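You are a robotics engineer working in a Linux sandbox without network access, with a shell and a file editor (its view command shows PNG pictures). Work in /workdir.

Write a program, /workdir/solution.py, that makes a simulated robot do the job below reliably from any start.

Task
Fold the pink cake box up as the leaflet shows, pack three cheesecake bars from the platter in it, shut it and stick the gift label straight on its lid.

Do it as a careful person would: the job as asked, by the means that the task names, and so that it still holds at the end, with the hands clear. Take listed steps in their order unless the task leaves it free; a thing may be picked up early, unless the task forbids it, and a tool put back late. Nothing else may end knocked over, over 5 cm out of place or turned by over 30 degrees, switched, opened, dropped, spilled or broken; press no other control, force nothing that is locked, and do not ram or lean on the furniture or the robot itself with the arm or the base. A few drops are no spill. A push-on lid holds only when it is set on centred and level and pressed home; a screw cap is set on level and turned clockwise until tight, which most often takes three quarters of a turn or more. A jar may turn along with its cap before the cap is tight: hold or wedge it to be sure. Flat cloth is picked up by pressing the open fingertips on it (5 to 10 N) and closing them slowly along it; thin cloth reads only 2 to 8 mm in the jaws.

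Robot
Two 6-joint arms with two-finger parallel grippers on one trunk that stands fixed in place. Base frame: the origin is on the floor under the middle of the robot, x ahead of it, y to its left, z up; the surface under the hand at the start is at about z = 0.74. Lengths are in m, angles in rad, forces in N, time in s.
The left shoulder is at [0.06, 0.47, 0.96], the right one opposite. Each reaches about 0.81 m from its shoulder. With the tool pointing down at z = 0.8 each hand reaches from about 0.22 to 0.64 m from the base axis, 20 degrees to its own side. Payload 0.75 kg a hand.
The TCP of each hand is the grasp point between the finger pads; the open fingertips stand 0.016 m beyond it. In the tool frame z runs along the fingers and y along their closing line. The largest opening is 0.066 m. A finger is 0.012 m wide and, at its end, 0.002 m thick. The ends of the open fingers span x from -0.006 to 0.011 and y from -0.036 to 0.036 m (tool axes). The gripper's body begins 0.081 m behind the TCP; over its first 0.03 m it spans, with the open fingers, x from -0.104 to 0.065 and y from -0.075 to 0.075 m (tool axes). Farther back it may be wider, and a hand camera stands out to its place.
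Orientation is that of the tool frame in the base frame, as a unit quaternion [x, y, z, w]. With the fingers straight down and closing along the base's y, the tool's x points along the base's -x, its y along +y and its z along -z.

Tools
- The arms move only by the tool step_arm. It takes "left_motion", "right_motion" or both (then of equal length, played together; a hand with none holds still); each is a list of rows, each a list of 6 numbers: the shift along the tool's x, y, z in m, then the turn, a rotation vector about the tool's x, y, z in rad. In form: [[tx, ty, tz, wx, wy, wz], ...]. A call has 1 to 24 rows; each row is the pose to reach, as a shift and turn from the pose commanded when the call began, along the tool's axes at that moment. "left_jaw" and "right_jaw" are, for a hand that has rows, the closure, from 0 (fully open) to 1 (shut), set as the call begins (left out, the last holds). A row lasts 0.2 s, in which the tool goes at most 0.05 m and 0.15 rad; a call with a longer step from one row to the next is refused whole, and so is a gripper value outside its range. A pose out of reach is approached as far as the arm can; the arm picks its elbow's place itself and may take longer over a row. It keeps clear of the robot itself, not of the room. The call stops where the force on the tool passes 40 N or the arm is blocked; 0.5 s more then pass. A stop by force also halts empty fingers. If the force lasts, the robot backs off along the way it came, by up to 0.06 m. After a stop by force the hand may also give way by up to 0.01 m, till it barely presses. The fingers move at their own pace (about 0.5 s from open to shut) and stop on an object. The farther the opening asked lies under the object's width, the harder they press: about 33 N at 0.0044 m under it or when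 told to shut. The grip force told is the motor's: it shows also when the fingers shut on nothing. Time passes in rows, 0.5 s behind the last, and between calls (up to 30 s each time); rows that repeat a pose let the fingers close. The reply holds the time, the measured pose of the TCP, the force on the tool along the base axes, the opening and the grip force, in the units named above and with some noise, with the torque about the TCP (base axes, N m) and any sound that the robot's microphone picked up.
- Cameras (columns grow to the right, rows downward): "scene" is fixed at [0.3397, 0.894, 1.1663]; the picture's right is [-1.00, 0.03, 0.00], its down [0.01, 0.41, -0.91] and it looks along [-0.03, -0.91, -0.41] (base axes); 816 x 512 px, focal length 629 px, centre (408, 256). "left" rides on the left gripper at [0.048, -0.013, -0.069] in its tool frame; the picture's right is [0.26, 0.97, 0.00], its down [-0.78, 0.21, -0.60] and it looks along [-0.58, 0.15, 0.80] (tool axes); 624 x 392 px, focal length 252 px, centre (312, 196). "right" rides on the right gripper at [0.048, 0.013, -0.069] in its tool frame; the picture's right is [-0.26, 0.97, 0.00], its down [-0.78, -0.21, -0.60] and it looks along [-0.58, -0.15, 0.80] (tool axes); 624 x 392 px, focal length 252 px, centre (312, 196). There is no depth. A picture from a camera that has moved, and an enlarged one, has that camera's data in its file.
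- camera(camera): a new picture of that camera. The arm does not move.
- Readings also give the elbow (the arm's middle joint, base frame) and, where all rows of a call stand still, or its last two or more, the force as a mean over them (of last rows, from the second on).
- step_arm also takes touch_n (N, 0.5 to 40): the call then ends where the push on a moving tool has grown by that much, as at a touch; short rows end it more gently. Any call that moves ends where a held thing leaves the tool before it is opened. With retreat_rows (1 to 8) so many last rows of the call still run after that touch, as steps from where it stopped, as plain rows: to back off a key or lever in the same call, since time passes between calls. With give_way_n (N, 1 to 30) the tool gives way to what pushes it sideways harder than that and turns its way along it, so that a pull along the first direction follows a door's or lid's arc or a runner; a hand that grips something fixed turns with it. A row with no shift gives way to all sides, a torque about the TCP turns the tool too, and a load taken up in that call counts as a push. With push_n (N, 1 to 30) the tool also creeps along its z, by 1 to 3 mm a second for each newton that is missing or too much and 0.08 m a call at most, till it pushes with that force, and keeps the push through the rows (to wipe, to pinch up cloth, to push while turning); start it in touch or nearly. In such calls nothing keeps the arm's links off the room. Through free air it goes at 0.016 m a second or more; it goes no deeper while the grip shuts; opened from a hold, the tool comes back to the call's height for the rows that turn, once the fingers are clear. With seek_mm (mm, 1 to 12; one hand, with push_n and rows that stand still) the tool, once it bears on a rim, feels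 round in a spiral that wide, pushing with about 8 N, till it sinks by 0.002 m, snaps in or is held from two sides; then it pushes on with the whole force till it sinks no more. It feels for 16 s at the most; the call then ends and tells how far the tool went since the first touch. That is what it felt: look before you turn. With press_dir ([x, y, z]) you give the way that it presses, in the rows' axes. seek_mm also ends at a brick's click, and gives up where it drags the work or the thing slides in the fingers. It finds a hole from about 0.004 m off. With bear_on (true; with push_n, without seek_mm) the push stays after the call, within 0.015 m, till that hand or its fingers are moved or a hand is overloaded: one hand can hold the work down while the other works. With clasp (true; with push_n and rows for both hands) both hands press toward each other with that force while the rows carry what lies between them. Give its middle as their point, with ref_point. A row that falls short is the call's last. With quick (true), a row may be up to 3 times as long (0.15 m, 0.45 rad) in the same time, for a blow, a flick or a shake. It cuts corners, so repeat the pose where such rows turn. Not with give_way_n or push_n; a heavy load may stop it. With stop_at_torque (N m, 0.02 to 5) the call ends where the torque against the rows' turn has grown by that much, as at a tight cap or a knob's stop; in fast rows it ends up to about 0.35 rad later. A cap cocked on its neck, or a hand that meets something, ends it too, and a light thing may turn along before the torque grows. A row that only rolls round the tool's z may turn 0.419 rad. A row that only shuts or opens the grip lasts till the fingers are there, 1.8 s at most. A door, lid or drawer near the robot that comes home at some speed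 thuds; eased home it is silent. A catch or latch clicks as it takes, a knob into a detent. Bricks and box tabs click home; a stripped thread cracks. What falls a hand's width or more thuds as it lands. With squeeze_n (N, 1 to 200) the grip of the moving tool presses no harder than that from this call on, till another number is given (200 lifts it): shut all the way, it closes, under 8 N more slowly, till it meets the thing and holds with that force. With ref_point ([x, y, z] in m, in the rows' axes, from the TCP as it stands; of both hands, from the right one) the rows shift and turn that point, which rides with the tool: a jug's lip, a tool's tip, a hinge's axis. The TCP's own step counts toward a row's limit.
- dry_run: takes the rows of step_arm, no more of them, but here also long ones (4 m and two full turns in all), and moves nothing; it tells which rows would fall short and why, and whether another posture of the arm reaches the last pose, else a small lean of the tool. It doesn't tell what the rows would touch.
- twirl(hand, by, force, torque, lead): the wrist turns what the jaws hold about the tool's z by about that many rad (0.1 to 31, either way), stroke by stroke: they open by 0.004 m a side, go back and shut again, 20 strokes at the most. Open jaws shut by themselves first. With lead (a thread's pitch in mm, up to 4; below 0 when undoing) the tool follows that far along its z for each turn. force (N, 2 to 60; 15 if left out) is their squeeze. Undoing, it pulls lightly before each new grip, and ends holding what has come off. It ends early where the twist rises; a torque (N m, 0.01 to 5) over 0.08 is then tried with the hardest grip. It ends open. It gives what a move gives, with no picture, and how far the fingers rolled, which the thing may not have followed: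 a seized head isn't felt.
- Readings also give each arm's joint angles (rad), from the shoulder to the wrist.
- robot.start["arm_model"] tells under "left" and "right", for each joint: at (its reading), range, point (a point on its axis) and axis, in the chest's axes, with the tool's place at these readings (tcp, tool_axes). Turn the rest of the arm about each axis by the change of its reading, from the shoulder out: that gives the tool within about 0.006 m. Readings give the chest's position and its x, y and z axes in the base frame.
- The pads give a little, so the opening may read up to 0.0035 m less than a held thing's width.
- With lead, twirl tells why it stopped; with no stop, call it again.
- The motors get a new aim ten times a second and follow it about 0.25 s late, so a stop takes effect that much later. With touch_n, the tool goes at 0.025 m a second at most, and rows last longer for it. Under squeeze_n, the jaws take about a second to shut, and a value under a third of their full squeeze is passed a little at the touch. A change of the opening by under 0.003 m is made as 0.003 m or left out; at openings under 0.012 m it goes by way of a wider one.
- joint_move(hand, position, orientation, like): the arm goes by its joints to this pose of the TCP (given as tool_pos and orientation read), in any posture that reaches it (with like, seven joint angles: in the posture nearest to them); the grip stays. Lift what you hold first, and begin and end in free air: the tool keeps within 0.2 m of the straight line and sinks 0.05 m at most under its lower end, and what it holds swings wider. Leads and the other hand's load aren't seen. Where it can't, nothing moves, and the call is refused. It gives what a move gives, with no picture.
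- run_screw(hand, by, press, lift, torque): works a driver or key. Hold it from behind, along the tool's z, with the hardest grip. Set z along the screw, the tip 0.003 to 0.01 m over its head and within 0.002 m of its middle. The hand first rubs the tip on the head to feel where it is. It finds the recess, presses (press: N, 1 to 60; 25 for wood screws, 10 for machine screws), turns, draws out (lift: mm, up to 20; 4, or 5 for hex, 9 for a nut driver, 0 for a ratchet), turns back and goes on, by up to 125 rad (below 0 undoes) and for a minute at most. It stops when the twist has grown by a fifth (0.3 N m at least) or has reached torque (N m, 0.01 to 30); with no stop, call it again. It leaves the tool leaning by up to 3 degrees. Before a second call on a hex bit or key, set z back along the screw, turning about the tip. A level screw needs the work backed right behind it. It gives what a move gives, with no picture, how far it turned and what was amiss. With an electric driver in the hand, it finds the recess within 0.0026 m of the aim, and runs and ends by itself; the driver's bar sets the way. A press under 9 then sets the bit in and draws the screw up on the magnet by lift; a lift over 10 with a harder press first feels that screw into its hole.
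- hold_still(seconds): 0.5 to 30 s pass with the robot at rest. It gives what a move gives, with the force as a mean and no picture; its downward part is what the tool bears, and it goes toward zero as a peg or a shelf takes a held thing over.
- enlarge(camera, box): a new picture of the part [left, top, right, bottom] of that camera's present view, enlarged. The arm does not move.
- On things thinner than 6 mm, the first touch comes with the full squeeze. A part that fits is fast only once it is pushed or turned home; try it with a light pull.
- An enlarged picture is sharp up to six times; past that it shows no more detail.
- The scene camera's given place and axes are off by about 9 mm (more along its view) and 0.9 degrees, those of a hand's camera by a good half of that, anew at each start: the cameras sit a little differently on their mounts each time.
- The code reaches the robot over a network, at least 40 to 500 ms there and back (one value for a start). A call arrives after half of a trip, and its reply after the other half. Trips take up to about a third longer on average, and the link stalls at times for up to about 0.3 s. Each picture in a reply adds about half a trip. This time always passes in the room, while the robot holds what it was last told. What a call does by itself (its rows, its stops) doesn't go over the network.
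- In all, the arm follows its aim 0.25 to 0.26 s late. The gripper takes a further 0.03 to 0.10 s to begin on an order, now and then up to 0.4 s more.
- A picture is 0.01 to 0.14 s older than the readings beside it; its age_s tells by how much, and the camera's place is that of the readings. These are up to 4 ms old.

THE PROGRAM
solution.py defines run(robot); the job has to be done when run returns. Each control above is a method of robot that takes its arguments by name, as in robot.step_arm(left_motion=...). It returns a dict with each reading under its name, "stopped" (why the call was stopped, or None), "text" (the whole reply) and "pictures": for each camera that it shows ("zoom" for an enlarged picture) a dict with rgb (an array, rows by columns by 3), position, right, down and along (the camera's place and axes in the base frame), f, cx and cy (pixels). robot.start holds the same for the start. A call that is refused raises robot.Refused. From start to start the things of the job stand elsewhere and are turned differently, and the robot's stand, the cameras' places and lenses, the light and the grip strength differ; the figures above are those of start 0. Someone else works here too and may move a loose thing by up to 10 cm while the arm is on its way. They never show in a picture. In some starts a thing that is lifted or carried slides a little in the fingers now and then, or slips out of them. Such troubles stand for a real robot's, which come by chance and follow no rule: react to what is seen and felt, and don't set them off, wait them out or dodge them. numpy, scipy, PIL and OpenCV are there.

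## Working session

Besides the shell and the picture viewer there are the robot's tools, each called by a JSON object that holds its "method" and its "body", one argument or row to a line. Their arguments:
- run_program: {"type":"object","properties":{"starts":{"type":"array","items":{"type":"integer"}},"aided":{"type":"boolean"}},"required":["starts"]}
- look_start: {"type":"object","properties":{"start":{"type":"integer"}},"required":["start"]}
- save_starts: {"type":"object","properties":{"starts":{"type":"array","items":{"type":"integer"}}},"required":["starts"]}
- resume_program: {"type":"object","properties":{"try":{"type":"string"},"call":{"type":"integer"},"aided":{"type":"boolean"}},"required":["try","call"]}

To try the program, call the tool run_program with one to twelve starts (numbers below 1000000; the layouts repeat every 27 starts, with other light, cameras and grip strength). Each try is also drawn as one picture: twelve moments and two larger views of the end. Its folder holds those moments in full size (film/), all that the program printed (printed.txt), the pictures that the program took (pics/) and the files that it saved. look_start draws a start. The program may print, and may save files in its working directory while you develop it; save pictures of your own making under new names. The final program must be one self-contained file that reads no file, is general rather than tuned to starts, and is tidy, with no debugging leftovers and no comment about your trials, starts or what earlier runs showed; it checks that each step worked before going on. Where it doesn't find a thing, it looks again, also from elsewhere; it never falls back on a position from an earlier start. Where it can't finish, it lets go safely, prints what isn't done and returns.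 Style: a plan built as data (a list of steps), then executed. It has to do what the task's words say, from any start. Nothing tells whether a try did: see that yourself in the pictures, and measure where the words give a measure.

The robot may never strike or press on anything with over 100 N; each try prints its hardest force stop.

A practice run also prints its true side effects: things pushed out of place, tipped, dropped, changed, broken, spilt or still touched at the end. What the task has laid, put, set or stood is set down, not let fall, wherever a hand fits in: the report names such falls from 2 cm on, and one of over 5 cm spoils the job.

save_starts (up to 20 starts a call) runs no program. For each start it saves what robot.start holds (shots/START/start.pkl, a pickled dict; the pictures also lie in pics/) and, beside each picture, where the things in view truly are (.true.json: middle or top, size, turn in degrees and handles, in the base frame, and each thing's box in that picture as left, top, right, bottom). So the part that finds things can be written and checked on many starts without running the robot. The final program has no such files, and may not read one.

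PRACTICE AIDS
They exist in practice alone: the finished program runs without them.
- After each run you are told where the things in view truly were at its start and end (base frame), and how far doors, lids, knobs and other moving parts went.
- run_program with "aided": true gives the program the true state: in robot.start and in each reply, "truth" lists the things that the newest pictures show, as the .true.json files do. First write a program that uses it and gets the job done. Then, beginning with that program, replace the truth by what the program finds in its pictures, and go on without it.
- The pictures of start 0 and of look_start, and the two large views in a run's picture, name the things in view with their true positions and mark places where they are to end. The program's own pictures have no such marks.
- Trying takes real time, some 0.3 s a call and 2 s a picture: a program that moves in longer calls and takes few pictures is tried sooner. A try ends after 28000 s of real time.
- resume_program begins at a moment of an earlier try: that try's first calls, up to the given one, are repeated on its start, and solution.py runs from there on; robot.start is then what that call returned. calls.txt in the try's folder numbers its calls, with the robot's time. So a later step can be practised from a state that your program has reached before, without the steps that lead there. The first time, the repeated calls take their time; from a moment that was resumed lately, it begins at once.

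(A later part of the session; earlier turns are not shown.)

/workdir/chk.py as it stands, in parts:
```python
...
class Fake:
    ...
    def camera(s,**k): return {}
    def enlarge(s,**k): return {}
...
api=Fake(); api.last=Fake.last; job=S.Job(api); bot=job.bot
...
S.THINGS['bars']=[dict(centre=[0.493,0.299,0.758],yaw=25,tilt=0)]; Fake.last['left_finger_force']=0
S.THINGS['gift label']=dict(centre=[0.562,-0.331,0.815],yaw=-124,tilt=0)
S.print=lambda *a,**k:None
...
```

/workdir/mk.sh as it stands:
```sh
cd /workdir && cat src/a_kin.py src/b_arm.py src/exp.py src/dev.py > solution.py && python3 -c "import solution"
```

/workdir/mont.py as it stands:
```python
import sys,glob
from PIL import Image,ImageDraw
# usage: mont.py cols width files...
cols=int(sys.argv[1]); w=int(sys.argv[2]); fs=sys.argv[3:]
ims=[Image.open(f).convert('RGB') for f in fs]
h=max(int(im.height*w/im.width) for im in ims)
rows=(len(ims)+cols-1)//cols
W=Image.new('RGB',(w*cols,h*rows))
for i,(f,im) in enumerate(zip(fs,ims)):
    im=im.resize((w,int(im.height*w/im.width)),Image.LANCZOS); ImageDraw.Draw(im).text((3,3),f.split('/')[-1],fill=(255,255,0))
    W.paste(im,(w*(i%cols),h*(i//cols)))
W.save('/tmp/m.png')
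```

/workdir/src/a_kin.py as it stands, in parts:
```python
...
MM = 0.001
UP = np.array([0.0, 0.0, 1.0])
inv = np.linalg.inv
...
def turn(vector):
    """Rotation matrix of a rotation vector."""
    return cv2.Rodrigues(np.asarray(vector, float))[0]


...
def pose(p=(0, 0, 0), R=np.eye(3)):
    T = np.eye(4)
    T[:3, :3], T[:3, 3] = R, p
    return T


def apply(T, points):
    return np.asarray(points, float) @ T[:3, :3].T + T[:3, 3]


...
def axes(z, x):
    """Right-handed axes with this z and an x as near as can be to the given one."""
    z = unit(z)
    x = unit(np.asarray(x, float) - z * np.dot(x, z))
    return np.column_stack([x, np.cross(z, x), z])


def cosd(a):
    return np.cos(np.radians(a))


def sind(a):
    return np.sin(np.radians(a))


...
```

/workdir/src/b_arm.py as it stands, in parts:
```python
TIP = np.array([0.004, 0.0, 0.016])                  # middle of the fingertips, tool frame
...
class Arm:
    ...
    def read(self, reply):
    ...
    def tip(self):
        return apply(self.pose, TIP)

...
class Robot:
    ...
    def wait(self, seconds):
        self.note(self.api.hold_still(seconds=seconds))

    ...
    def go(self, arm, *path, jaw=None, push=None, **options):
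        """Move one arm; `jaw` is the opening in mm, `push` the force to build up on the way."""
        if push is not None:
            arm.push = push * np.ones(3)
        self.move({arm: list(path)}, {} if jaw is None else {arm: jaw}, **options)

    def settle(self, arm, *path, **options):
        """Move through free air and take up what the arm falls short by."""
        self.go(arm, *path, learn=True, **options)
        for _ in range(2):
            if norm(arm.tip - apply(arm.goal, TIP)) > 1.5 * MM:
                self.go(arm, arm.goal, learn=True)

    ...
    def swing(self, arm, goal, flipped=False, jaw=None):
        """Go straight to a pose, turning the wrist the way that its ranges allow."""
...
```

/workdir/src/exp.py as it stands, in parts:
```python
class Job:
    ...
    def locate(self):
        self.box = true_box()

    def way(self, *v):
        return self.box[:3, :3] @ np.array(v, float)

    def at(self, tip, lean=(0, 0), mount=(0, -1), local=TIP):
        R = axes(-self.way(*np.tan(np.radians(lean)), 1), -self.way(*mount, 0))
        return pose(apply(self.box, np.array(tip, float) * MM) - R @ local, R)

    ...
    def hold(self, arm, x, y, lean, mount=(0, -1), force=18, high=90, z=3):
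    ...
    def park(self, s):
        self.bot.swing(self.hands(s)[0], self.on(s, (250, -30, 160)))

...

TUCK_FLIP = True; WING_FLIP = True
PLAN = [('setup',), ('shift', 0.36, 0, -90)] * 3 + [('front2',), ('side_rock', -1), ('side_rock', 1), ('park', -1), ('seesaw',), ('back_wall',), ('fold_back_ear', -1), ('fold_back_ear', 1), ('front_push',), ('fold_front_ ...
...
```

View /tmp/m.png

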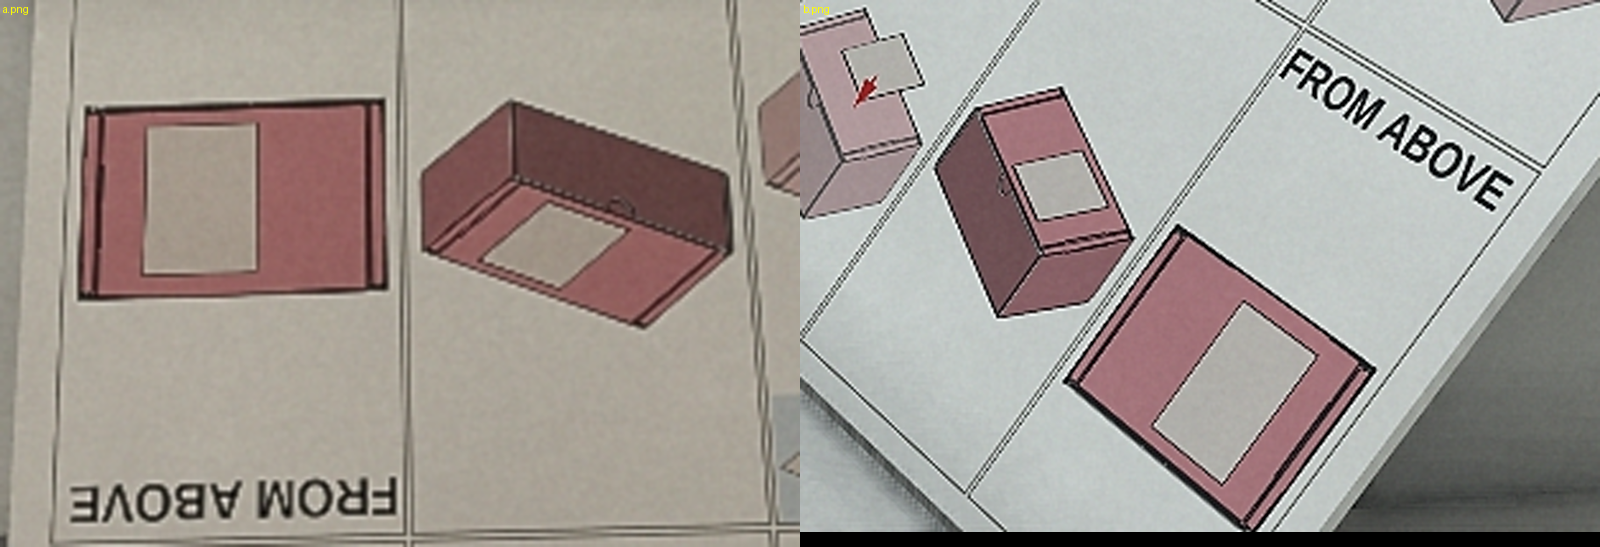

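```bash
cd /workdir && python3 mont.py 4 400 shots/{1,2,3,4,6,7,8,9,10,11,12,13}/pics/000_scene.png && python3 - <<'E'
import cv2,numpy as np
a=cv2.imread('/tmp/m.png'); f=cv2.imread('/workdir/runs/070_start5/film.png')[600:]
f=cv2.resize(f,(a.shape[1],int(f.shape[0]*a.shape[1]/f.shape[1])))
cv2.imwrite('/tmp/m.png',np.vstack([a,f]))
E
```

```text
(no output)
```

View /tmp/m.png

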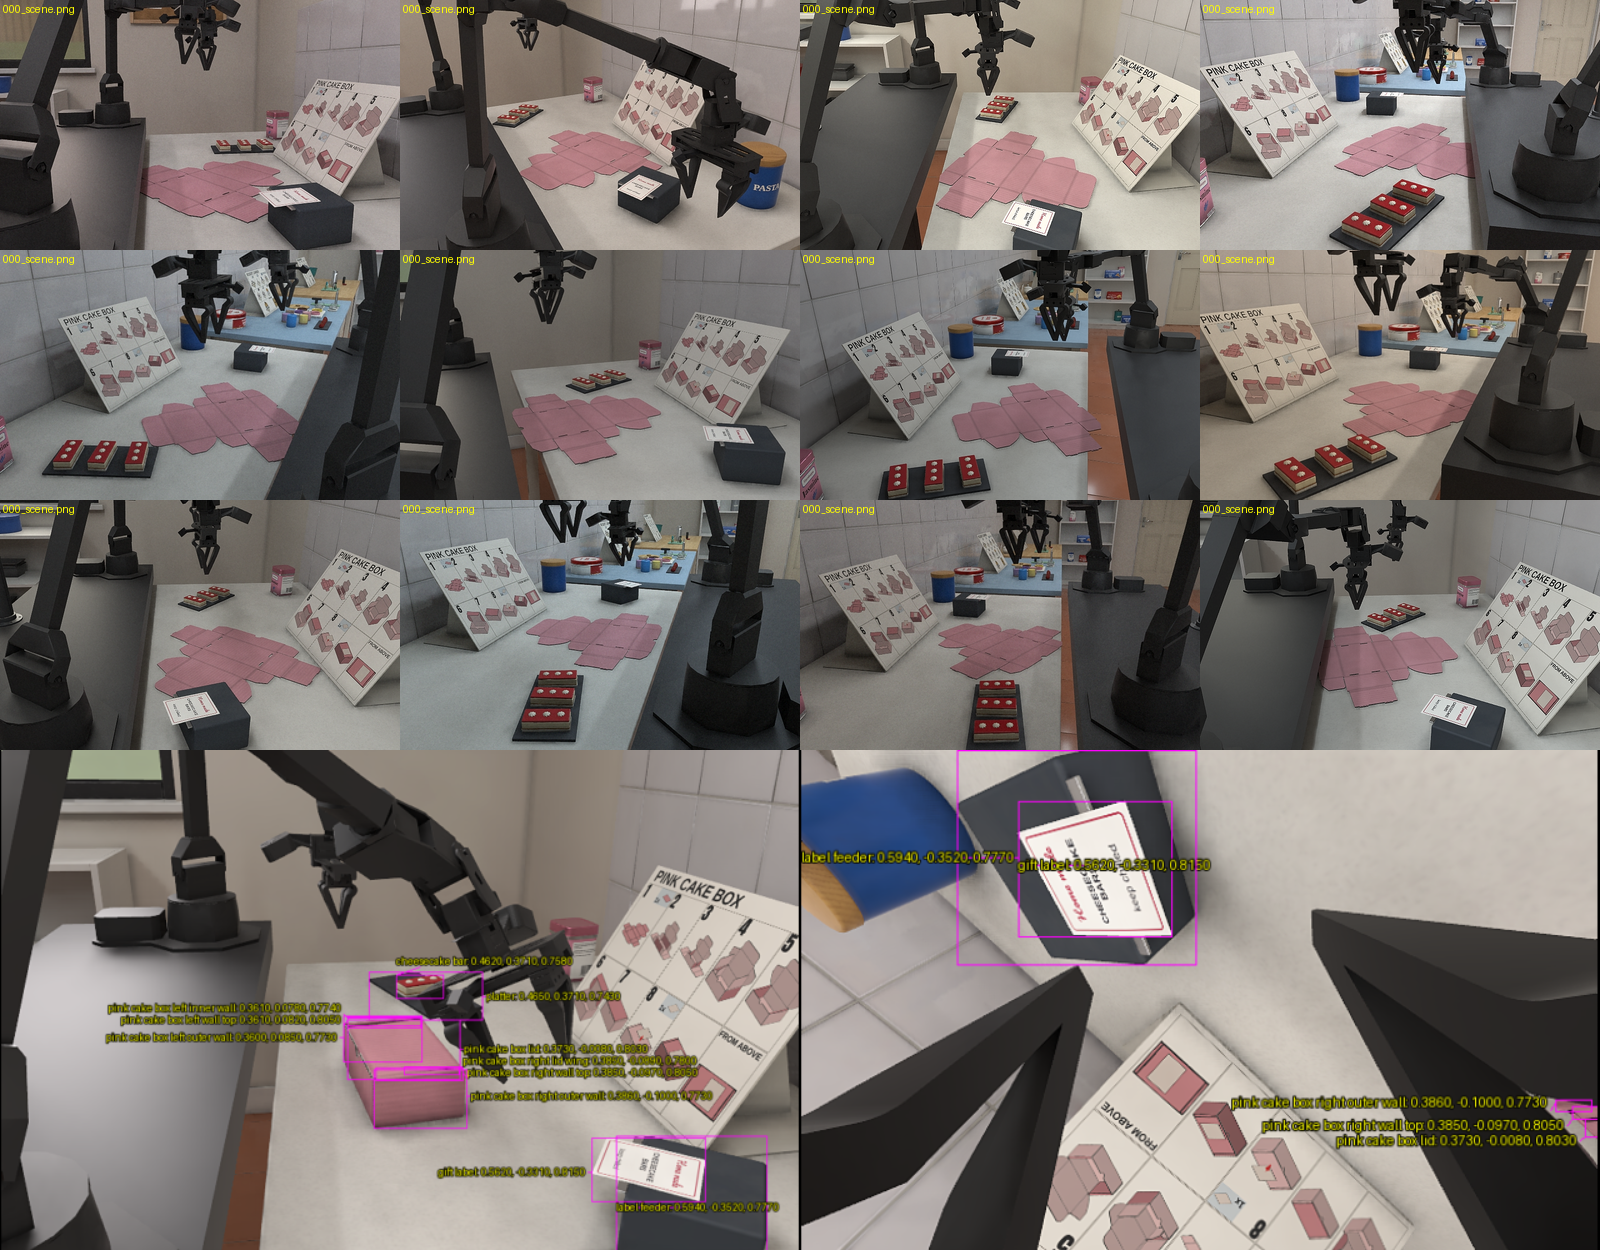

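```bash
cd /workdir && python3 - <<'E'
s=open('src/exp.py').read()
i=s.index("TUCK_FLIP = ")
new='''    def lsee(self, box=[520, 330, 816, 512]):
        self.bot.api.enlarge(camera='scene', box=box); t = THINGS['gift label']; R = self.bot.right
        print('  ', t['centre'], t['yaw'], t['tilt'], t['size'], t['foot_top_z'], R.force.round(), R.width, R.tip.round(3))

    def peel(self):
        b = self.bot; L, R = b.arms
        t = THINGS['gift label']; lab = pose(t['centre'], turn(UP * np.radians(t['yaw'])))
        G = lambda y, z, down, back=0: lab @ pose(np.array([0, y, z]) * MM, axes((0, cosd(down), -sind(down)), (1, 0, 0))) @ pose(-TIP - [0, 0, back * MM])
        b.swing(R, G(-33, 0, 45, 60), jaw=28); b.settle(R, G(-33, 0, 45, 25)); b.settle(R, G(-33, 0, 45), step=0.01); self.lsee()
        b.go(R, *[R.goal] * 4, jaw=0, squeeze_n=200); self.lsee()
        b.go(R, G(-31, 15, 40), step=0.005); self.lsee()
        b.go(R, G(-28, 35, 30), step=0.005); self.lsee()
        b.go(R, G(-28, 65, 30), step=0.005); self.lsee([480, 240, 816, 450])
        b.go(R, G(-50, 100, 30), step=0.01); self.lsee([440, 200, 776, 410]); b.api.camera(camera='right')

'''
s=s[:i]+new+s[i:].rstrip()+"\nPLAN += [('peel',)]\n"
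open('src/exp.py','w').write(s)
s=open('chk.py').read()
s=s.replace("yaw=-124,tilt=0)","yaw=-124,tilt=0,size=0,foot_top_z=0)")
open('chk.py','w').write(s)
E
sh mk.sh; python3 chk.py q 2>&1 | tail -4
```

```text
squeeze_wing [-1] [[0.5, 0.2, 2.5, -0.9, -0.9, 0.4], [1.0, 0.6, 1.7, 0.2, 0.7, 2.4]]
close [] [[0.3, 0.5, 2.1, -1.5, -1.1, 0.7], [1.0, 0.6, 1.7, 0.2, 0.7, 2.4]]
label_look [] [[0.7, 0.4, 2.0, 1.0, 0.5, 1.4], [1.0, 0.5, 1.5, 0.2, 0.9, -0.7]]
peel [] [[0.7, 0.1, 2.0, -0.0, 1.1, -2.5], [0.7, 0.3, 1.7, -0.6, 1.0, 0.0]]
```

{"method": "resume_program", "body": {
  "try": "runs/070_start5",
  "call": 826,
  "aided": true
}}

```text
start 5: the program ran to its end; ended at 1240 s after 17 calls; force stops 0; side effects: cb label is still touched; picture: runs/071_start5/film.png
truly, at the start (base frame, m): pink cake box middle [0.286, 0.003, 0.741], turned -90.0 degrees; cheesecake bar middle [0.465, 0.371, 0.758], turned 20.0 degrees; pink cake box inside top [0.29, 0.003, 0.743], turned -90.0 degrees; cheesecake bar middle [0.493, 0.299, 0.758], turned 25.0 degrees; cheesecake bar middle [0.436, 0.444, 0.758], turned 24.0 degrees; gift label middle [0.562, -0.331, 0.815], turned -124.0 degrees; platter middle [0.465, 0.371, 0.743], turned 22.0 degrees; pink cake box right outer wall middle [0.287, -0.122, 0.741], turned to -0.0 degrees (shut 90.0, open 0.0); pink cake box right wall top middle [0.287, -0.157, 0.741], turned to 0.0 degrees (shut 90.0, open 0.0); pink cake box right front ear middle [0.2, -0.112, 0.741], turned to -0.0 degrees (shut 90.0, open 0.0); pink cake box front wall middle [0.199, 0.003, 0.741], turned to -0.0 degrees (shut 90.0, open 0.0); pink cake box right back ear middle [0.373, -0.111, 0.741], turned to 0.0 degrees (shut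 90.0, open 0.0); pink cake box back wall middle [0.374, 0.004, 0.741], turned to -0.0 degrees (shut 90.0, open 0.0); pink cake box right inner wall middle [0.287, -0.191, 0.741], turned to 0.0 degrees (shut 90.0, open 0.0); pink cake box right lid wing middle [0.462, -0.101, 0.741], turned to 0.0 degrees (shut 90.0, open 0.0); pink cake box left outer wall middle [0.286, 0.128, 0.741], turned to -0.0 degrees (shut 90.0, open 0.0)
truly, at the end (base frame, m): pink cake box middle [0.373, -0.008, 0.741], turned -82.0 degrees; cheesecake bar middle [0.462, 0.371, 0.758], turned 20.0 degrees; gift label middle [0.54, -0.32, 0.893], turned -125.0 degrees; label feeder middle [0.594, -0.352, 0.777], turned -124.0 degrees; pink cake box left wall top middle [0.361, 0.082, 0.805], turned to 86.4 degrees (shut 90.0, open 0.0); pink cake box left outer wall middle [0.36, 0.085, 0.773], turned to 89.6 degrees (shut 90.0, open 0.0); pink cake box left lid wing middle [0.362, 0.074, 0.78], turned to 89.0 degrees (shut 90.0, open 0.0); pink cake box left inner wall middle [0.361, 0.078, 0.774], turned to 92.9 degrees (shut 90.0, open 0.0); pink cake box right wall top middle [0.385, -0.097, 0.805], turned to 88.0 degrees (shut 90.0, open 0.0); pink cake box right outer wall middle [0.386, -0.1, 0.773], turned to 89.6 degrees (shut 90.0, open 0.0); platter middle [0.465, 0.371, 0.743], turned 22.0 degrees; pink cake box right lid wing middle [0.385, -0.089, 0.78], turned to 89.0 degrees (shut 90.0, open 0.0); pink cake box lid middle [0.373, -0.008, 0.803], turned to 90.2 degrees (shut 90.0, open 0.0); pink cake box tuck flap middle [0.319, -0.015, 0.774], turned to 89.4 degrees (shut 90.0, open 0.0); pink cake box front wall middle [0.317, -0.015, 0.773], turned to 89.2 degrees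 (shut 90.0, open 0.0); pink cake box back wall middle [0.428, 0.0, 0.773], turned to 91.1 degrees (shut 90.0, open 0.0)
truly, parts that move: pink cake box right outer wall turns from 90 (shut) to 0 (open) degrees: -0 at the start, -0 to 89.6 on the way, 89.6 at the end; pink cake box right wall top turns from 90 (shut) to 0 (open) degrees: 0 at the start, 0 to 88 on the way, 88 at the end; pink cake box right front ear turns from 90 (shut) to 0 (open) degrees: -0 at the start, -0 to -0 on the way, -0 at the end; pink cake box front wall turns from 90 (shut) to 0 (open) degrees: -0 at the start, -0 to 89.2 on the way, 89.2 at the end; pink cake box right back ear turns from 90 (shut) to 0 (open) degrees: 0 at the start, 0 to 0 on the way, 0 at the end; pink cake box back wall turns from 90 (shut) to 0 (open) degrees: -0 at the start, -0 to 91.1 on the way, 91.1 at the end; pink cake box right inner wall turns from 90 (shut) to 0 (open) degrees: 0 at the start, 0 to 0 on the way, 0 at the end; pink cake box right lid wing turns from 90 (shut) to 0 (open) degrees: 0 at the start, 0 to 89 on the way, 89 at the end
resume /workdir/ck/1224.20_0.3051_0.4633.pkl /workdir/ck/1224.20_0.3052_0.4636.pkl
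   [0.562, -0.331, 0.815] -124.0 0 [0.07, 0.09, 0.0] [0.814, 0.816] [-2. -1.  1.] 0.0279 [ 0.536 -0.313  0.816]
   [0.566, -0.333, 0.825] -125.0 0 [0.07, 0.09, 0.0] [0.815, 0.836] [-9. -2. 15.] 0.0001 [ 0.541 -0.313  0.827]
   [0.561, -0.332, 0.827] -125.0 6 [0.07, 0.09, 0.0] [0.815, 0.838] [ 1.  1. -2.] 0.0 [ 0.537 -0.313  0.83 ]
   [0.561, -0.334, 0.835] -125.0 26 [0.07, 0.09, 0.0] [0.815, 0.855] [1. 0. 1.] 0.0 [ 0.538 -0.315  0.848]
   [0.557, -0.332, 0.857] -125.0 37 [0.07, 0.09, 0.0] [0.83, 0.884] [-0. -1. -1.] 0.0 [ 0.538 -0.316  0.877]
   [0.54, -0.32, 0.893] -125.0 37 [0.07, 0.09, 0.0] [0.867, 0.919] [ 2.  2. -1.] 0.0 [ 0.521 -0.304  0.913]
== call 843 t=1240 next 40:end | BW=91 FW=89 LIW=93 LLW=89 LOW=90 LWT=86 L=90 RLW=89 ROW=90 RWT=88 TF=89 | ([0.373, -0.008, 0.741], -82.0, 0)
```

```bash
cd /workdir && python3 mont.py 3 520 $(ls runs/071_start5/pics/*_zoom.png | tail -6) $(ls runs/071_start5/pics/*_right.png | tail -1)
```

```text
(no output)
```

View /tmp/m.png

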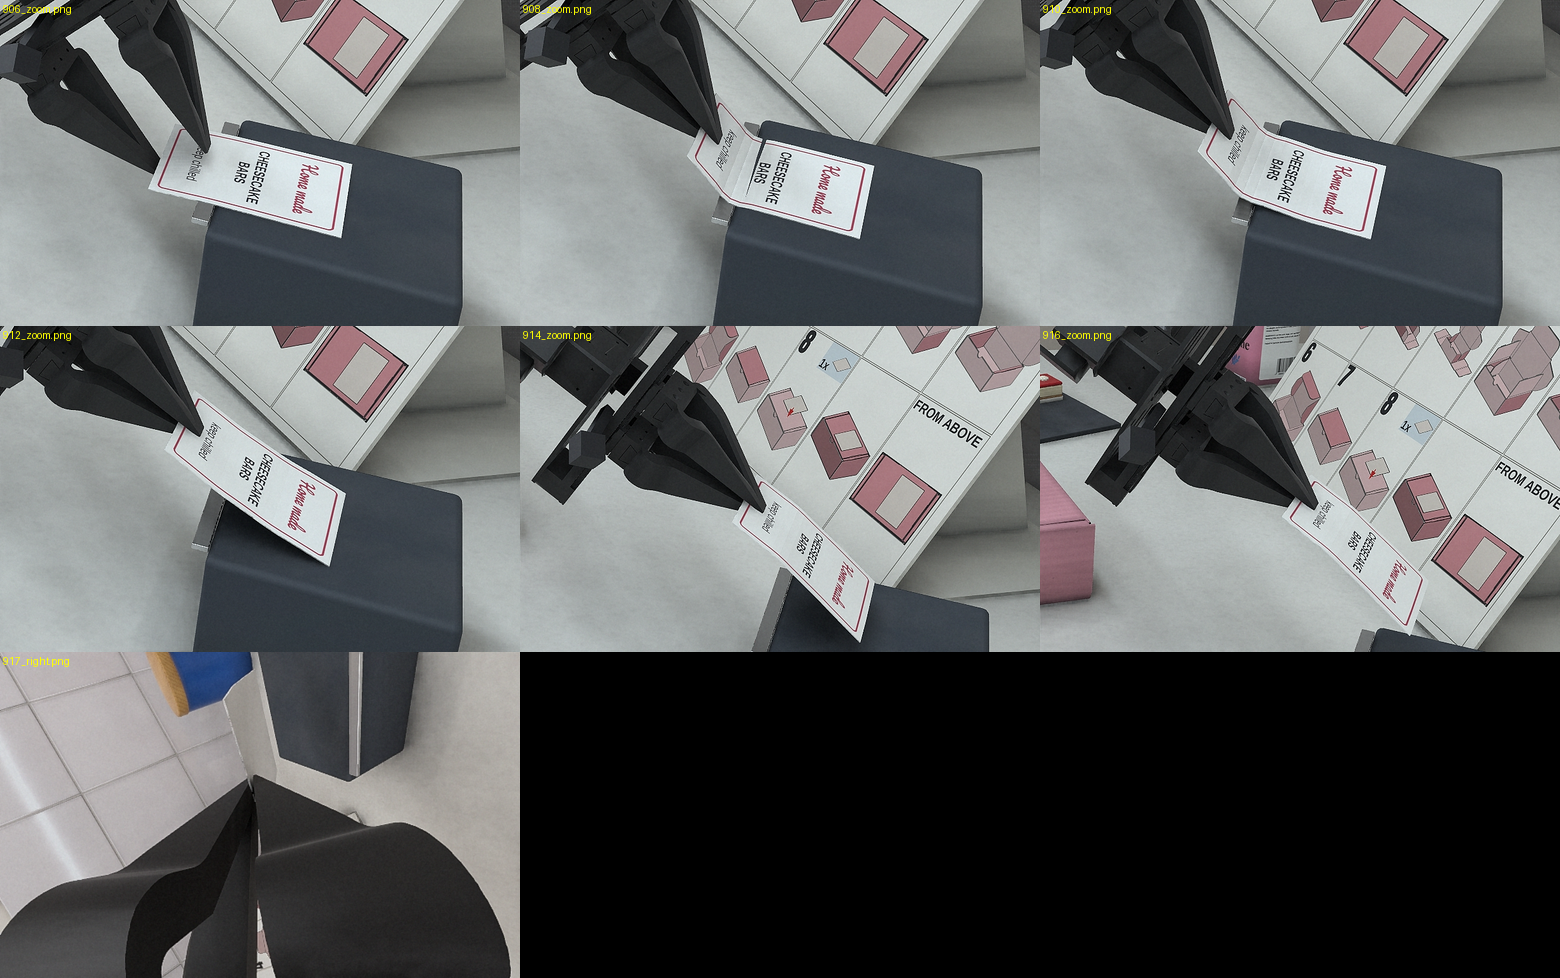

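```bash
cd /workdir && python3 - <<'E'
s=open('src/exp.py').read()
i=s.index("TUCK_FLIP = ")
new='''    def stick(self):
        b = self.bot; L, R = b.arms; self.locate()
        lab = self.box @ pose(np.array([20, 0, 66]) * MM); box = [250, 230, 520, 400]
        G = lambda y, z, down, back=0: lab @ pose(np.array([0, y, z]) * MM, axes((0, cosd(down), -sind(down)), (1, 0, 0))) @ pose(-TIP - [0, 0, back * MM])
        def see():
            self.lsee(box); print('      ', (apply(inv(lab), THINGS['gift label']['centre']) / MM).round(), (apply(inv(lab), R.tip) / MM).round(), THINGS['pink cake box']['centre'], THINGS['pink cake box']['yaw'])
        b.go(R, G(-25, 90, 25), step=0.02); b.settle(R, G(-22, 55, 25)); see()
        b.go(R, G(-22, 38, 25), step=0.004); see()
        b.go(R, G(-27, 22, 28), G(-30, 9, 35), step=0.004); see()
        b.wait(2); b.go(R, R.goal, R.goal, jaw=10); see()
        b.go(R, G(-45, 6, 35), G(-70, 6, 35), step=0.004); see()
        b.go(R, G(-90, 40, 35)); see()
        P = lambda y, z, x=0: lab @ pose(np.array([x, y, z]) * MM, axes((-0.2, 0, -1), (1, 0, 0))) @ pose(-TIP)
        b.go(R, P(0, 50), jaw=0)
        for y in (37, 22, 7, -7, -22, -37):
            b.go(R, P(y, 8), P(y, 0), push=0, step=0.008); b.go(R, R.goal, push=-5 * UP); print(R.force.round(), end=''); b.go(R, P(y, 8), push=0)
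        b.go(R, P(0, 80)); see(); self.park(1); b.wait(10); see()

'''
s=s[:i]+new+s[i:].rstrip()+"\nPLAN += [('stick',)]\n"
open('src/exp.py','w').write(s)
E
sh mk.sh; python3 chk.py q 2>&1 | tail -4
```

```text
close [] [[0.3, 0.5, 2.1, -1.5, -1.1, 0.7], [1.0, 0.6, 1.7, 0.2, 0.7, 2.4]]
label_look [] [[0.7, 0.4, 2.0, 1.0, 0.5, 1.4], [1.0, 0.5, 1.5, 0.2, 0.9, -0.7]]
peel [] [[0.7, 0.1, 2.0, -0.0, 1.1, -2.5], [0.7, 0.3, 1.7, -0.6, 1.0, 0.0]]
stick [] [[0.7, 0.1, 2.0, -0.0, 1.1, -2.5], [0.7, 0.4, 1.8, -1.3, 1.1, 0.5]]
```

{"method": "resume_program", "body": {
  "try": "runs/071_start5",
  "call": 843,
  "aided": true
}}

```text
start 5: the program crashed; ended at 1260 s after 15 calls; force stops 0; side effects: none; picture: runs/072_start5/film.png
truly, at the start (base frame, m): pink cake box middle [0.286, 0.003, 0.741], turned -90.0 degrees; cheesecake bar middle [0.465, 0.371, 0.758], turned 20.0 degrees; pink cake box inside top [0.29, 0.003, 0.743], turned -90.0 degrees; cheesecake bar middle [0.493, 0.299, 0.758], turned 25.0 degrees; cheesecake bar middle [0.436, 0.444, 0.758], turned 24.0 degrees; gift label middle [0.562, -0.331, 0.815], turned -124.0 degrees; platter middle [0.465, 0.371, 0.743], turned 22.0 degrees; pink cake box right outer wall middle [0.287, -0.122, 0.741], turned to -0.0 degrees (shut 90.0, open 0.0); pink cake box right wall top middle [0.287, -0.157, 0.741], turned to 0.0 degrees (shut 90.0, open 0.0); pink cake box right front ear middle [0.2, -0.112, 0.741], turned to -0.0 degrees (shut 90.0, open 0.0); pink cake box front wall middle [0.199, 0.003, 0.741], turned to -0.0 degrees (shut 90.0, open 0.0); pink cake box right back ear middle [0.373, -0.111, 0.741], turned to 0.0 degrees (shut 90.0, open 0.0); pink cake box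 back wall middle [0.374, 0.004, 0.741], turned to -0.0 degrees (shut 90.0, open 0.0); pink cake box right inner wall middle [0.287, -0.191, 0.741], turned to 0.0 degrees (shut 90.0, open 0.0); pink cake box right lid wing middle [0.462, -0.101, 0.741], turned to 0.0 degrees (shut 90.0, open 0.0); pink cake box left outer wall middle [0.286, 0.128, 0.741], turned to -0.0 degrees (shut 90.0, open 0.0)
truly, at the end (base frame, m): pink cake box middle [0.344, -0.019, 0.741], turned -92.0 degrees; cheesecake bar middle [0.462, 0.371, 0.758], turned 20.0 degrees; gift label middle [0.345, -0.042, 0.81], turned -94.0 degrees; pink cake box lid middle [0.345, -0.019, 0.803], turned to 90.2 degrees (shut 90.0, open 0.0); pink cake box tuck flap middle [0.29, -0.017, 0.774], turned to 89.4 degrees (shut 90.0, open 0.0); pink cake box front wall middle [0.287, -0.017, 0.773], turned to 89.3 degrees (shut 90.0, open 0.0); pink cake box right wall top middle [0.341, -0.109, 0.805], turned to 88.0 degrees (shut 90.0, open 0.0); pink cake box right lid wing middle [0.341, -0.102, 0.78], turned to 89.0 degrees (shut 90.0, open 0.0); pink cake box right outer wall middle [0.341, -0.113, 0.773], turned to 89.6 degrees (shut 90.0, open 0.0); pink cake box back wall middle [0.4, -0.021, 0.773], turned to 91.1 degrees (shut 90.0, open 0.0); pink cake box left lid wing middle [0.348, 0.063, 0.78], turned to 89.0 degrees (shut 90.0, open 0.0); pink cake box left wall top middle [0.348, 0.071, 0.805], turned to 86.4 degrees (shut 90.0, open 0.0); pink cake box left inner wall middle [0.347, 0.067, 0.774], turned to 93.0 degrees (shut 90.0, open 0.0); pink cake box left outer wall middle [0.348, 0.074, 0.773], turned to 89.6 degrees (shut 90.0, open 0.0); platter middle [0.465, 0.371, 0.743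], turned 22.0 degrees; label feeder middle [0.594, -0.352, 0.777], turned -124.0 degrees
truly, parts that move: pink cake box right outer wall turns from 90 (shut) to 0 (open) degrees: -0 at the start, -0 to 89.6 on the way, 89.6 at the end; pink cake box right wall top turns from 90 (shut) to 0 (open) degrees: 0 at the start, 0 to 88 on the way, 88 at the end; pink cake box right front ear turns from 90 (shut) to 0 (open) degrees: -0 at the start, -0 to -0 on the way, -0 at the end; pink cake box front wall turns from 90 (shut) to 0 (open) degrees: -0 at the start, -0 to 89.3 on the way, 89.3 at the end; pink cake box right back ear turns from 90 (shut) to 0 (open) degrees: 0 at the start, 0 to 0 on the way, 0 at the end; pink cake box back wall turns from 90 (shut) to 0 (open) degrees: -0 at the start, -0 to 91.1 on the way, 91.1 at the end; pink cake box right inner wall turns from 90 (shut) to 0 (open) degrees: 0 at the start, 0 to 0 on the way, 0 at the end; pink cake box right lid wing turns from 90 (shut) to 0 (open) degrees: 0 at the start, 0 to 89 on the way, 89 at the end
resume /workdir/ck/1239.80_0.3044_0.5092.pkl /workdir/ck/1239.80_0.3045_0.5094.pkl
   [0.382, -0.028, 0.842] -84.0 33 [0.07, 0.09, 0.0] [0.819, 0.866] [-1. -3.  1.] 0.0 [ 0.355 -0.031  0.861]
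       [ 1.  6. 36.] [  0. -21.  55.] [0.373, -0.008, 0.741] -82.0
   [0.383, -0.028, 0.828] -84.0 31 [0.07, 0.09, 0.0] [0.806, 0.85] [-1. -3.  0.] 0.0 [ 0.355 -0.032  0.845]
       [ 1.  7. 22.] [  1. -21.  39.] [0.373, -0.008, 0.741] -82.0
   [0.38, -0.029, 0.814] -84.0 3 [0.07, 0.09, 0.0] [0.804, 0.823] [-0.  1. -1.] 0.0 [ 0.347 -0.033  0.816]
       [2. 4. 8.] [  1. -29.  10.] [0.373, -0.008, 0.741] -82.0
   [0.379, -0.029, 0.813] -84.0 1 [0.07, 0.09, 0.0] [0.805, 0.82] [ 1.  0. -1.] 0.01 [ 0.348 -0.032  0.817]
       [2. 3. 7.] [  1. -28.  11.] [0.373, -0.007, 0.741] -82.0
   [0.345, -0.041, 0.81] -94.0 7 [0.07, 0.09, 0.0] [0.806, 0.815] [ 2.  3. -2.] 0.01 [ 0.313 -0.037  0.813]
       [  9. -32.   4.] [  1. -64.   7.] [0.344, -0.019, 0.741] -92.0
   TEXT 858 step_arm ["right hand out of reach, approached as far as the arm can: row 1 (row 1: the arm would meet the robot's body; short by 0.019 m and 0.017 rad)"]
Traceback (most recent call last):
  File "solution.py", line 793, in run
    getattr(job, name)(*args)
    ~~~~~~~~~~~~~~~~~~^^^^^^^
  File "solution.py", line 720, in stick
    b.go(R, G(-90, 40, 35)); see()
    ~~~~^^^^^^^^^^^^^^^^^^^
  File "solution.py", line 278, in go
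    self.move({arm: list(path)}, {} if jaw is None else {arm: jaw}, **options)
    ~~~~~~~~~^^^^^^^^^^^^^^^^^^^^^^^^^^^^^^^^^^^^^^^^^^^^^^^^^^^^^^^^^^^^^^^^^
  File "solution.py", line 267, in move
    raise Trouble(f'a move fell short: {stop}')
<run_path>.Trouble: a move fell short: out of reach
```

```bash
cd /workdir && python3 mont.py 4 400 $(ls runs/072_start5/pics/*_zoom.png | tail -8)
```

```text
(no output)
```

View /tmp/m.png

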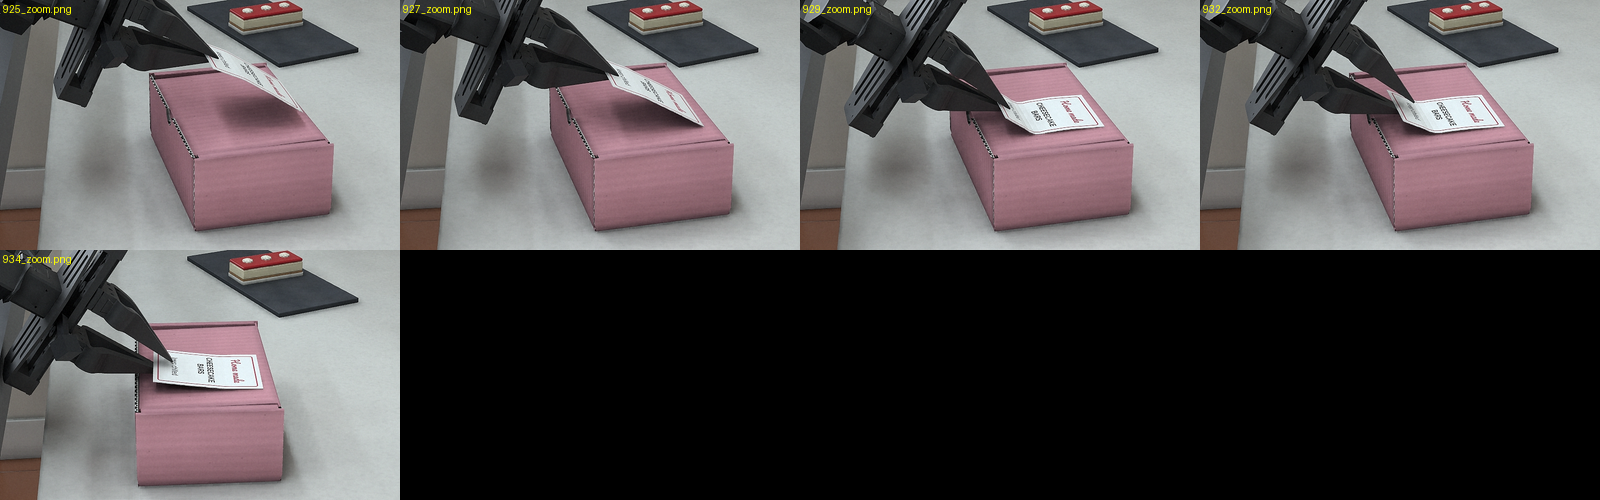

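```bash
cd /workdir && python3 - <<'E'
s=open('src/exp.py').read()
old=s[s.index("        b.wait(2); b.go(R, R.goal, R.goal, jaw=10); see()"):s.index("TUCK_FLIP = ")]
new='''        self.hold(L, 15, 20, (-30, 0), (-1, 0), force=10, z=68); see()
        b.go(R, R.goal, R.goal, jaw=12); see()
        b.go(R, G(-45, 6, 35), G(-62, 6, 35), step=0.004, push=self.way(0, -3, 0)); see()
        b.go(R, G(-62, 40, 40), push=0); see(); self.park(1)
        P = lambda y, z: self.at((20, y, 66 + z), (-10, 0), (-1, 0))
        b.go(L, L.goal, push=0); b.go(L, P(20, 12))
        for y in (37, 7, -7, -22, -37):
            b.go(L, P(y, 12), P(y, 0), push=0, step=0.008); b.go(L, L.goal, push=-6 * UP); print(L.force.round(), end=''); b.go(L, P(y, 12), push=0)
        b.go(L, P(0, 80)); see(); self.park(-1); b.wait(10); see()

'''
s=s.replace(old,new)
open('src/exp.py','w').write(s)
E
sh mk.sh; python3 chk.py q 2>&1 | tail -3
```

```text
label_look [] [[0.7, 0.4, 2.0, 1.0, 0.5, 1.4], [1.0, 0.5, 1.5, 0.2, 0.9, -0.7]]
peel [] [[0.7, 0.1, 2.0, -0.0, 1.1, -2.5], [0.7, 0.3, 1.7, -0.6, 1.0, 0.0]]
stick [] [[0.7, 0.1, 2.0, -0.0, 1.1, -2.5], [0.7, 0.4, 1.8, -1.3, 1.1, 0.5]]
```

{"method": "resume_program", "body": {
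  "try": "runs/071_start5",
  "call": 843,
  "aided": true
}}

```text
start 5: the program ran to its end; ended at 1323 s after 49 calls; force stops 0; side effects: none; picture: runs/073_start5/film.png
truly, at the start (base frame, m): pink cake box middle [0.286, 0.003, 0.741], turned -90.0 degrees; cheesecake bar middle [0.465, 0.371, 0.758], turned 20.0 degrees; pink cake box inside top [0.29, 0.003, 0.743], turned -90.0 degrees; cheesecake bar middle [0.493, 0.299, 0.758], turned 25.0 degrees; cheesecake bar middle [0.436, 0.444, 0.758], turned 24.0 degrees; gift label middle [0.562, -0.331, 0.815], turned -124.0 degrees; platter middle [0.465, 0.371, 0.743], turned 22.0 degrees; pink cake box right outer wall middle [0.287, -0.122, 0.741], turned to -0.0 degrees (shut 90.0, open 0.0); pink cake box right wall top middle [0.287, -0.157, 0.741], turned to 0.0 degrees (shut 90.0, open 0.0); pink cake box right front ear middle [0.2, -0.112, 0.741], turned to -0.0 degrees (shut 90.0, open 0.0); pink cake box front wall middle [0.199, 0.003, 0.741], turned to -0.0 degrees (shut 90.0, open 0.0); pink cake box right back ear middle [0.373, -0.111, 0.741], turned to 0.0 degrees (shut 90.0, open 0.0); pink cake box back wall middle [0.374, 0.004, 0.741], turned to -0.0 degrees (shut 90.0, open 0.0); pink cake box right inner wall middle [0.287, -0.191, 0.741], turned to 0.0 degrees (shut 90.0, open 0.0); pink cake box right lid wing middle [0.462, -0.101, 0.741], turned to 0.0 degrees (shut 90.0, open 0.0); pink cake box left outer wall middle [0.286, 0.128, 0.741], turned to -0.0 degrees (shut 90.0, open 0.0)
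truly, at the end (base frame, m): pink cake box middle [0.373, -0.006, 0.741], turned -82.0 degrees; cheesecake bar middle [0.462, 0.371, 0.758], turned 20.0 degrees; gift label middle [0.377, -0.028, 0.804], turned -84.0 degrees; pink cake box left wall top middle [0.361, 0.083, 0.805], turned to 86.3 degrees (shut 90.0, open 0.0); pink cake box right wall top middle [0.384, -0.096, 0.805], turned to 87.9 degrees (shut 90.0, open 0.0); pink cake box left outer wall middle [0.36, 0.087, 0.773], turned to 89.6 degrees (shut 90.0, open 0.0); pink cake box right outer wall middle [0.385, -0.099, 0.773], turned to 89.6 degrees (shut 90.0, open 0.0); pink cake box left lid wing middle [0.363, 0.076, 0.779], turned to 89.1 degrees (shut 90.0, open 0.0); pink cake box left inner wall middle [0.361, 0.079, 0.774], turned to 93.0 degrees (shut 90.0, open 0.0); pink cake box right lid wing middle [0.384, -0.088, 0.779], turned to 89.1 degrees (shut 90.0, open 0.0); platter middle [0.465, 0.371, 0.743], turned 22.0 degrees; pink cake box lid middle [0.373, -0.006, 0.802], turned to 91.4 degrees (shut 90.0, open 0.0); label feeder middle [0.594, -0.352, 0.777], turned -124.0 degrees; pink cake box front wall middle [0.316, -0.014, 0.773], turned to 89.4 degrees (shut 90.0, open 0.0); pink cake box tuck flap middle [0.319, -0.013, 0.772], turned to 88.1 degrees (shut 90.0, open 0.0); pink cake box back wall middle [0.428, 0.001, 0.773], turned to 91.0 degrees (shut 90.0, open 0.0)
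truly, parts that move: pink cake box right outer wall turns from 90 (shut) to 0 (open) degrees: -0 at the start, -0 to 89.6 on the way, 89.6 at the end; pink cake box right wall top turns from 90 (shut) to 0 (open) degrees: 0 at the start, 0 to 88 on the way, 87.9 at the end; pink cake box right front ear turns from 90 (shut) to 0 (open) degrees: -0 at the start, -0 to -0 on the way, -0 at the end; pink cake box front wall turns from 90 (shut) to 0 (open) degrees: -0 at the start, -0 to 89.4 on the way, 89.4 at the end; pink cake box right back ear turns from 90 (shut) to 0 (open) degrees: 0 at the start, 0 to 0 on the way, 0 at the end; pink cake box back wall turns from 90 (shut) to 0 (open) degrees: -0 at the start, -0 to 91.1 on the way, 91 at the end; pink cake box right inner wall turns from 90 (shut) to 0 (open) degrees: 0 at the start, 0 to 0 on the way, 0 at the end; pink cake box right lid wing turns from 90 (shut) to 0 (open) degrees: 0 at the start, 0 to 89.1 on the way, 89.1 at the end
resume /workdir/ck/1239.80_0.3044_0.5092.pkl /workdir/ck/1239.80_0.3045_0.5094.pkl
   [0.382, -0.028, 0.841] -84.0 33 [0.07, 0.09, 0.0] [0.818, 0.864] [-1. -3.  0.] 0.0 [ 0.354 -0.031  0.859]
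       [ 1.  6. 35.] [  0. -22.  53.] [0.373, -0.008, 0.741] -82.0
   [0.384, -0.029, 0.828] -84.0 30 [0.07, 0.09, 0.0] [0.806, 0.85] [-0. -3.  2.] 0.0 [ 0.355 -0.032  0.845]
       [ 2.  8. 22.] [  1. -21.  39.] [0.373, -0.008, 0.741] -82.0
   [0.379, -0.028, 0.814] -84.0 2 [0.07, 0.09, 0.0] [0.805, 0.823] [-0. -1. -1.] 0.0 [ 0.346 -0.033  0.815]
       [1. 3. 8.] [  1. -30.   9.] [0.372, -0.007, 0.742] -82.0
  hold [14.8 18.8 69.5] [-1.520343    3.19673485  8.02403076]
   [0.381, -0.028, 0.815] -83.0 6 [0.07, 0.09, 0.0] [0.804, 0.825] [-1. -1. -1.] 0.0 [ 0.348 -0.032  0.819]
       [1. 5. 9.] [ -0. -28.  13.] [0.373, -0.006, 0.741] -82.0
   [0.379, -0.029, 0.813] -84.0 3 [0.07, 0.09, 0.0] [0.804, 0.821] [ 1.  1. -1.] 0.012 [ 0.35  -0.032  0.82 ]
       [2. 3. 7.] [  1. -27.  14.] [0.373, -0.007, 0.741] -82.0
   [0.378, -0.029, 0.807] -84.0 3 [0.07, 0.09, 0.0] [0.804, 0.809] [ 2.  3. -1.] 0.012 [ 0.311 -0.035  0.81 ]
       [1. 2. 1.] [ -2. -65.   4.] [0.373, -0.007, 0.741] -82.0
   [0.378, -0.029, 0.807] -84.0 3 [0.07, 0.09, 0.0] [0.804, 0.809] [ 0. -1. -1.] 0.012 [ 0.318 -0.039  0.846]
       [1. 2. 1.] [  3. -59.  40.] [0.373, -0.007, 0.741] -82.0
[ 0. -0. 12.][ 1. -0. 10.][ 0. -1.  6.][1. 2. 9.][0. 4. 9.]   [0.377, -0.028, 0.804] -84.0 2 [0.07, 0.09, 0.0] [0.802, 0.806] [ 1.  1. -1.] 0.012 [ 0.379 -0.262  0.902]
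       [ 0.  1. -2.] [232. -29.  96.] [0.373, -0.006, 0.741] -82.0
   [0.377, -0.028, 0.804] -84.0 2 [0.07, 0.09, 0.0] [0.802, 0.806] [ 1.  0. -0.] 0.012 [ 0.38  -0.262  0.903]
       [ 0.  1. -2.] [232. -29.  97.] [0.373, -0.006, 0.741] -82.0
== call 892 t=1323 next 41:end | BW=91 FW=89 LIW=93 LLW=89 LOW=90 LWT=86 L=91 RLW=89 ROW=90 RWT=88 TF=88 | ([0.373, -0.006, 0.741], -82.0, 0)
```

```bash
cd /workdir && python3 mont.py 3 520 $(ls runs/073_start5/pics/*_zoom.png | tail -6)
```

```text
(no output)
```

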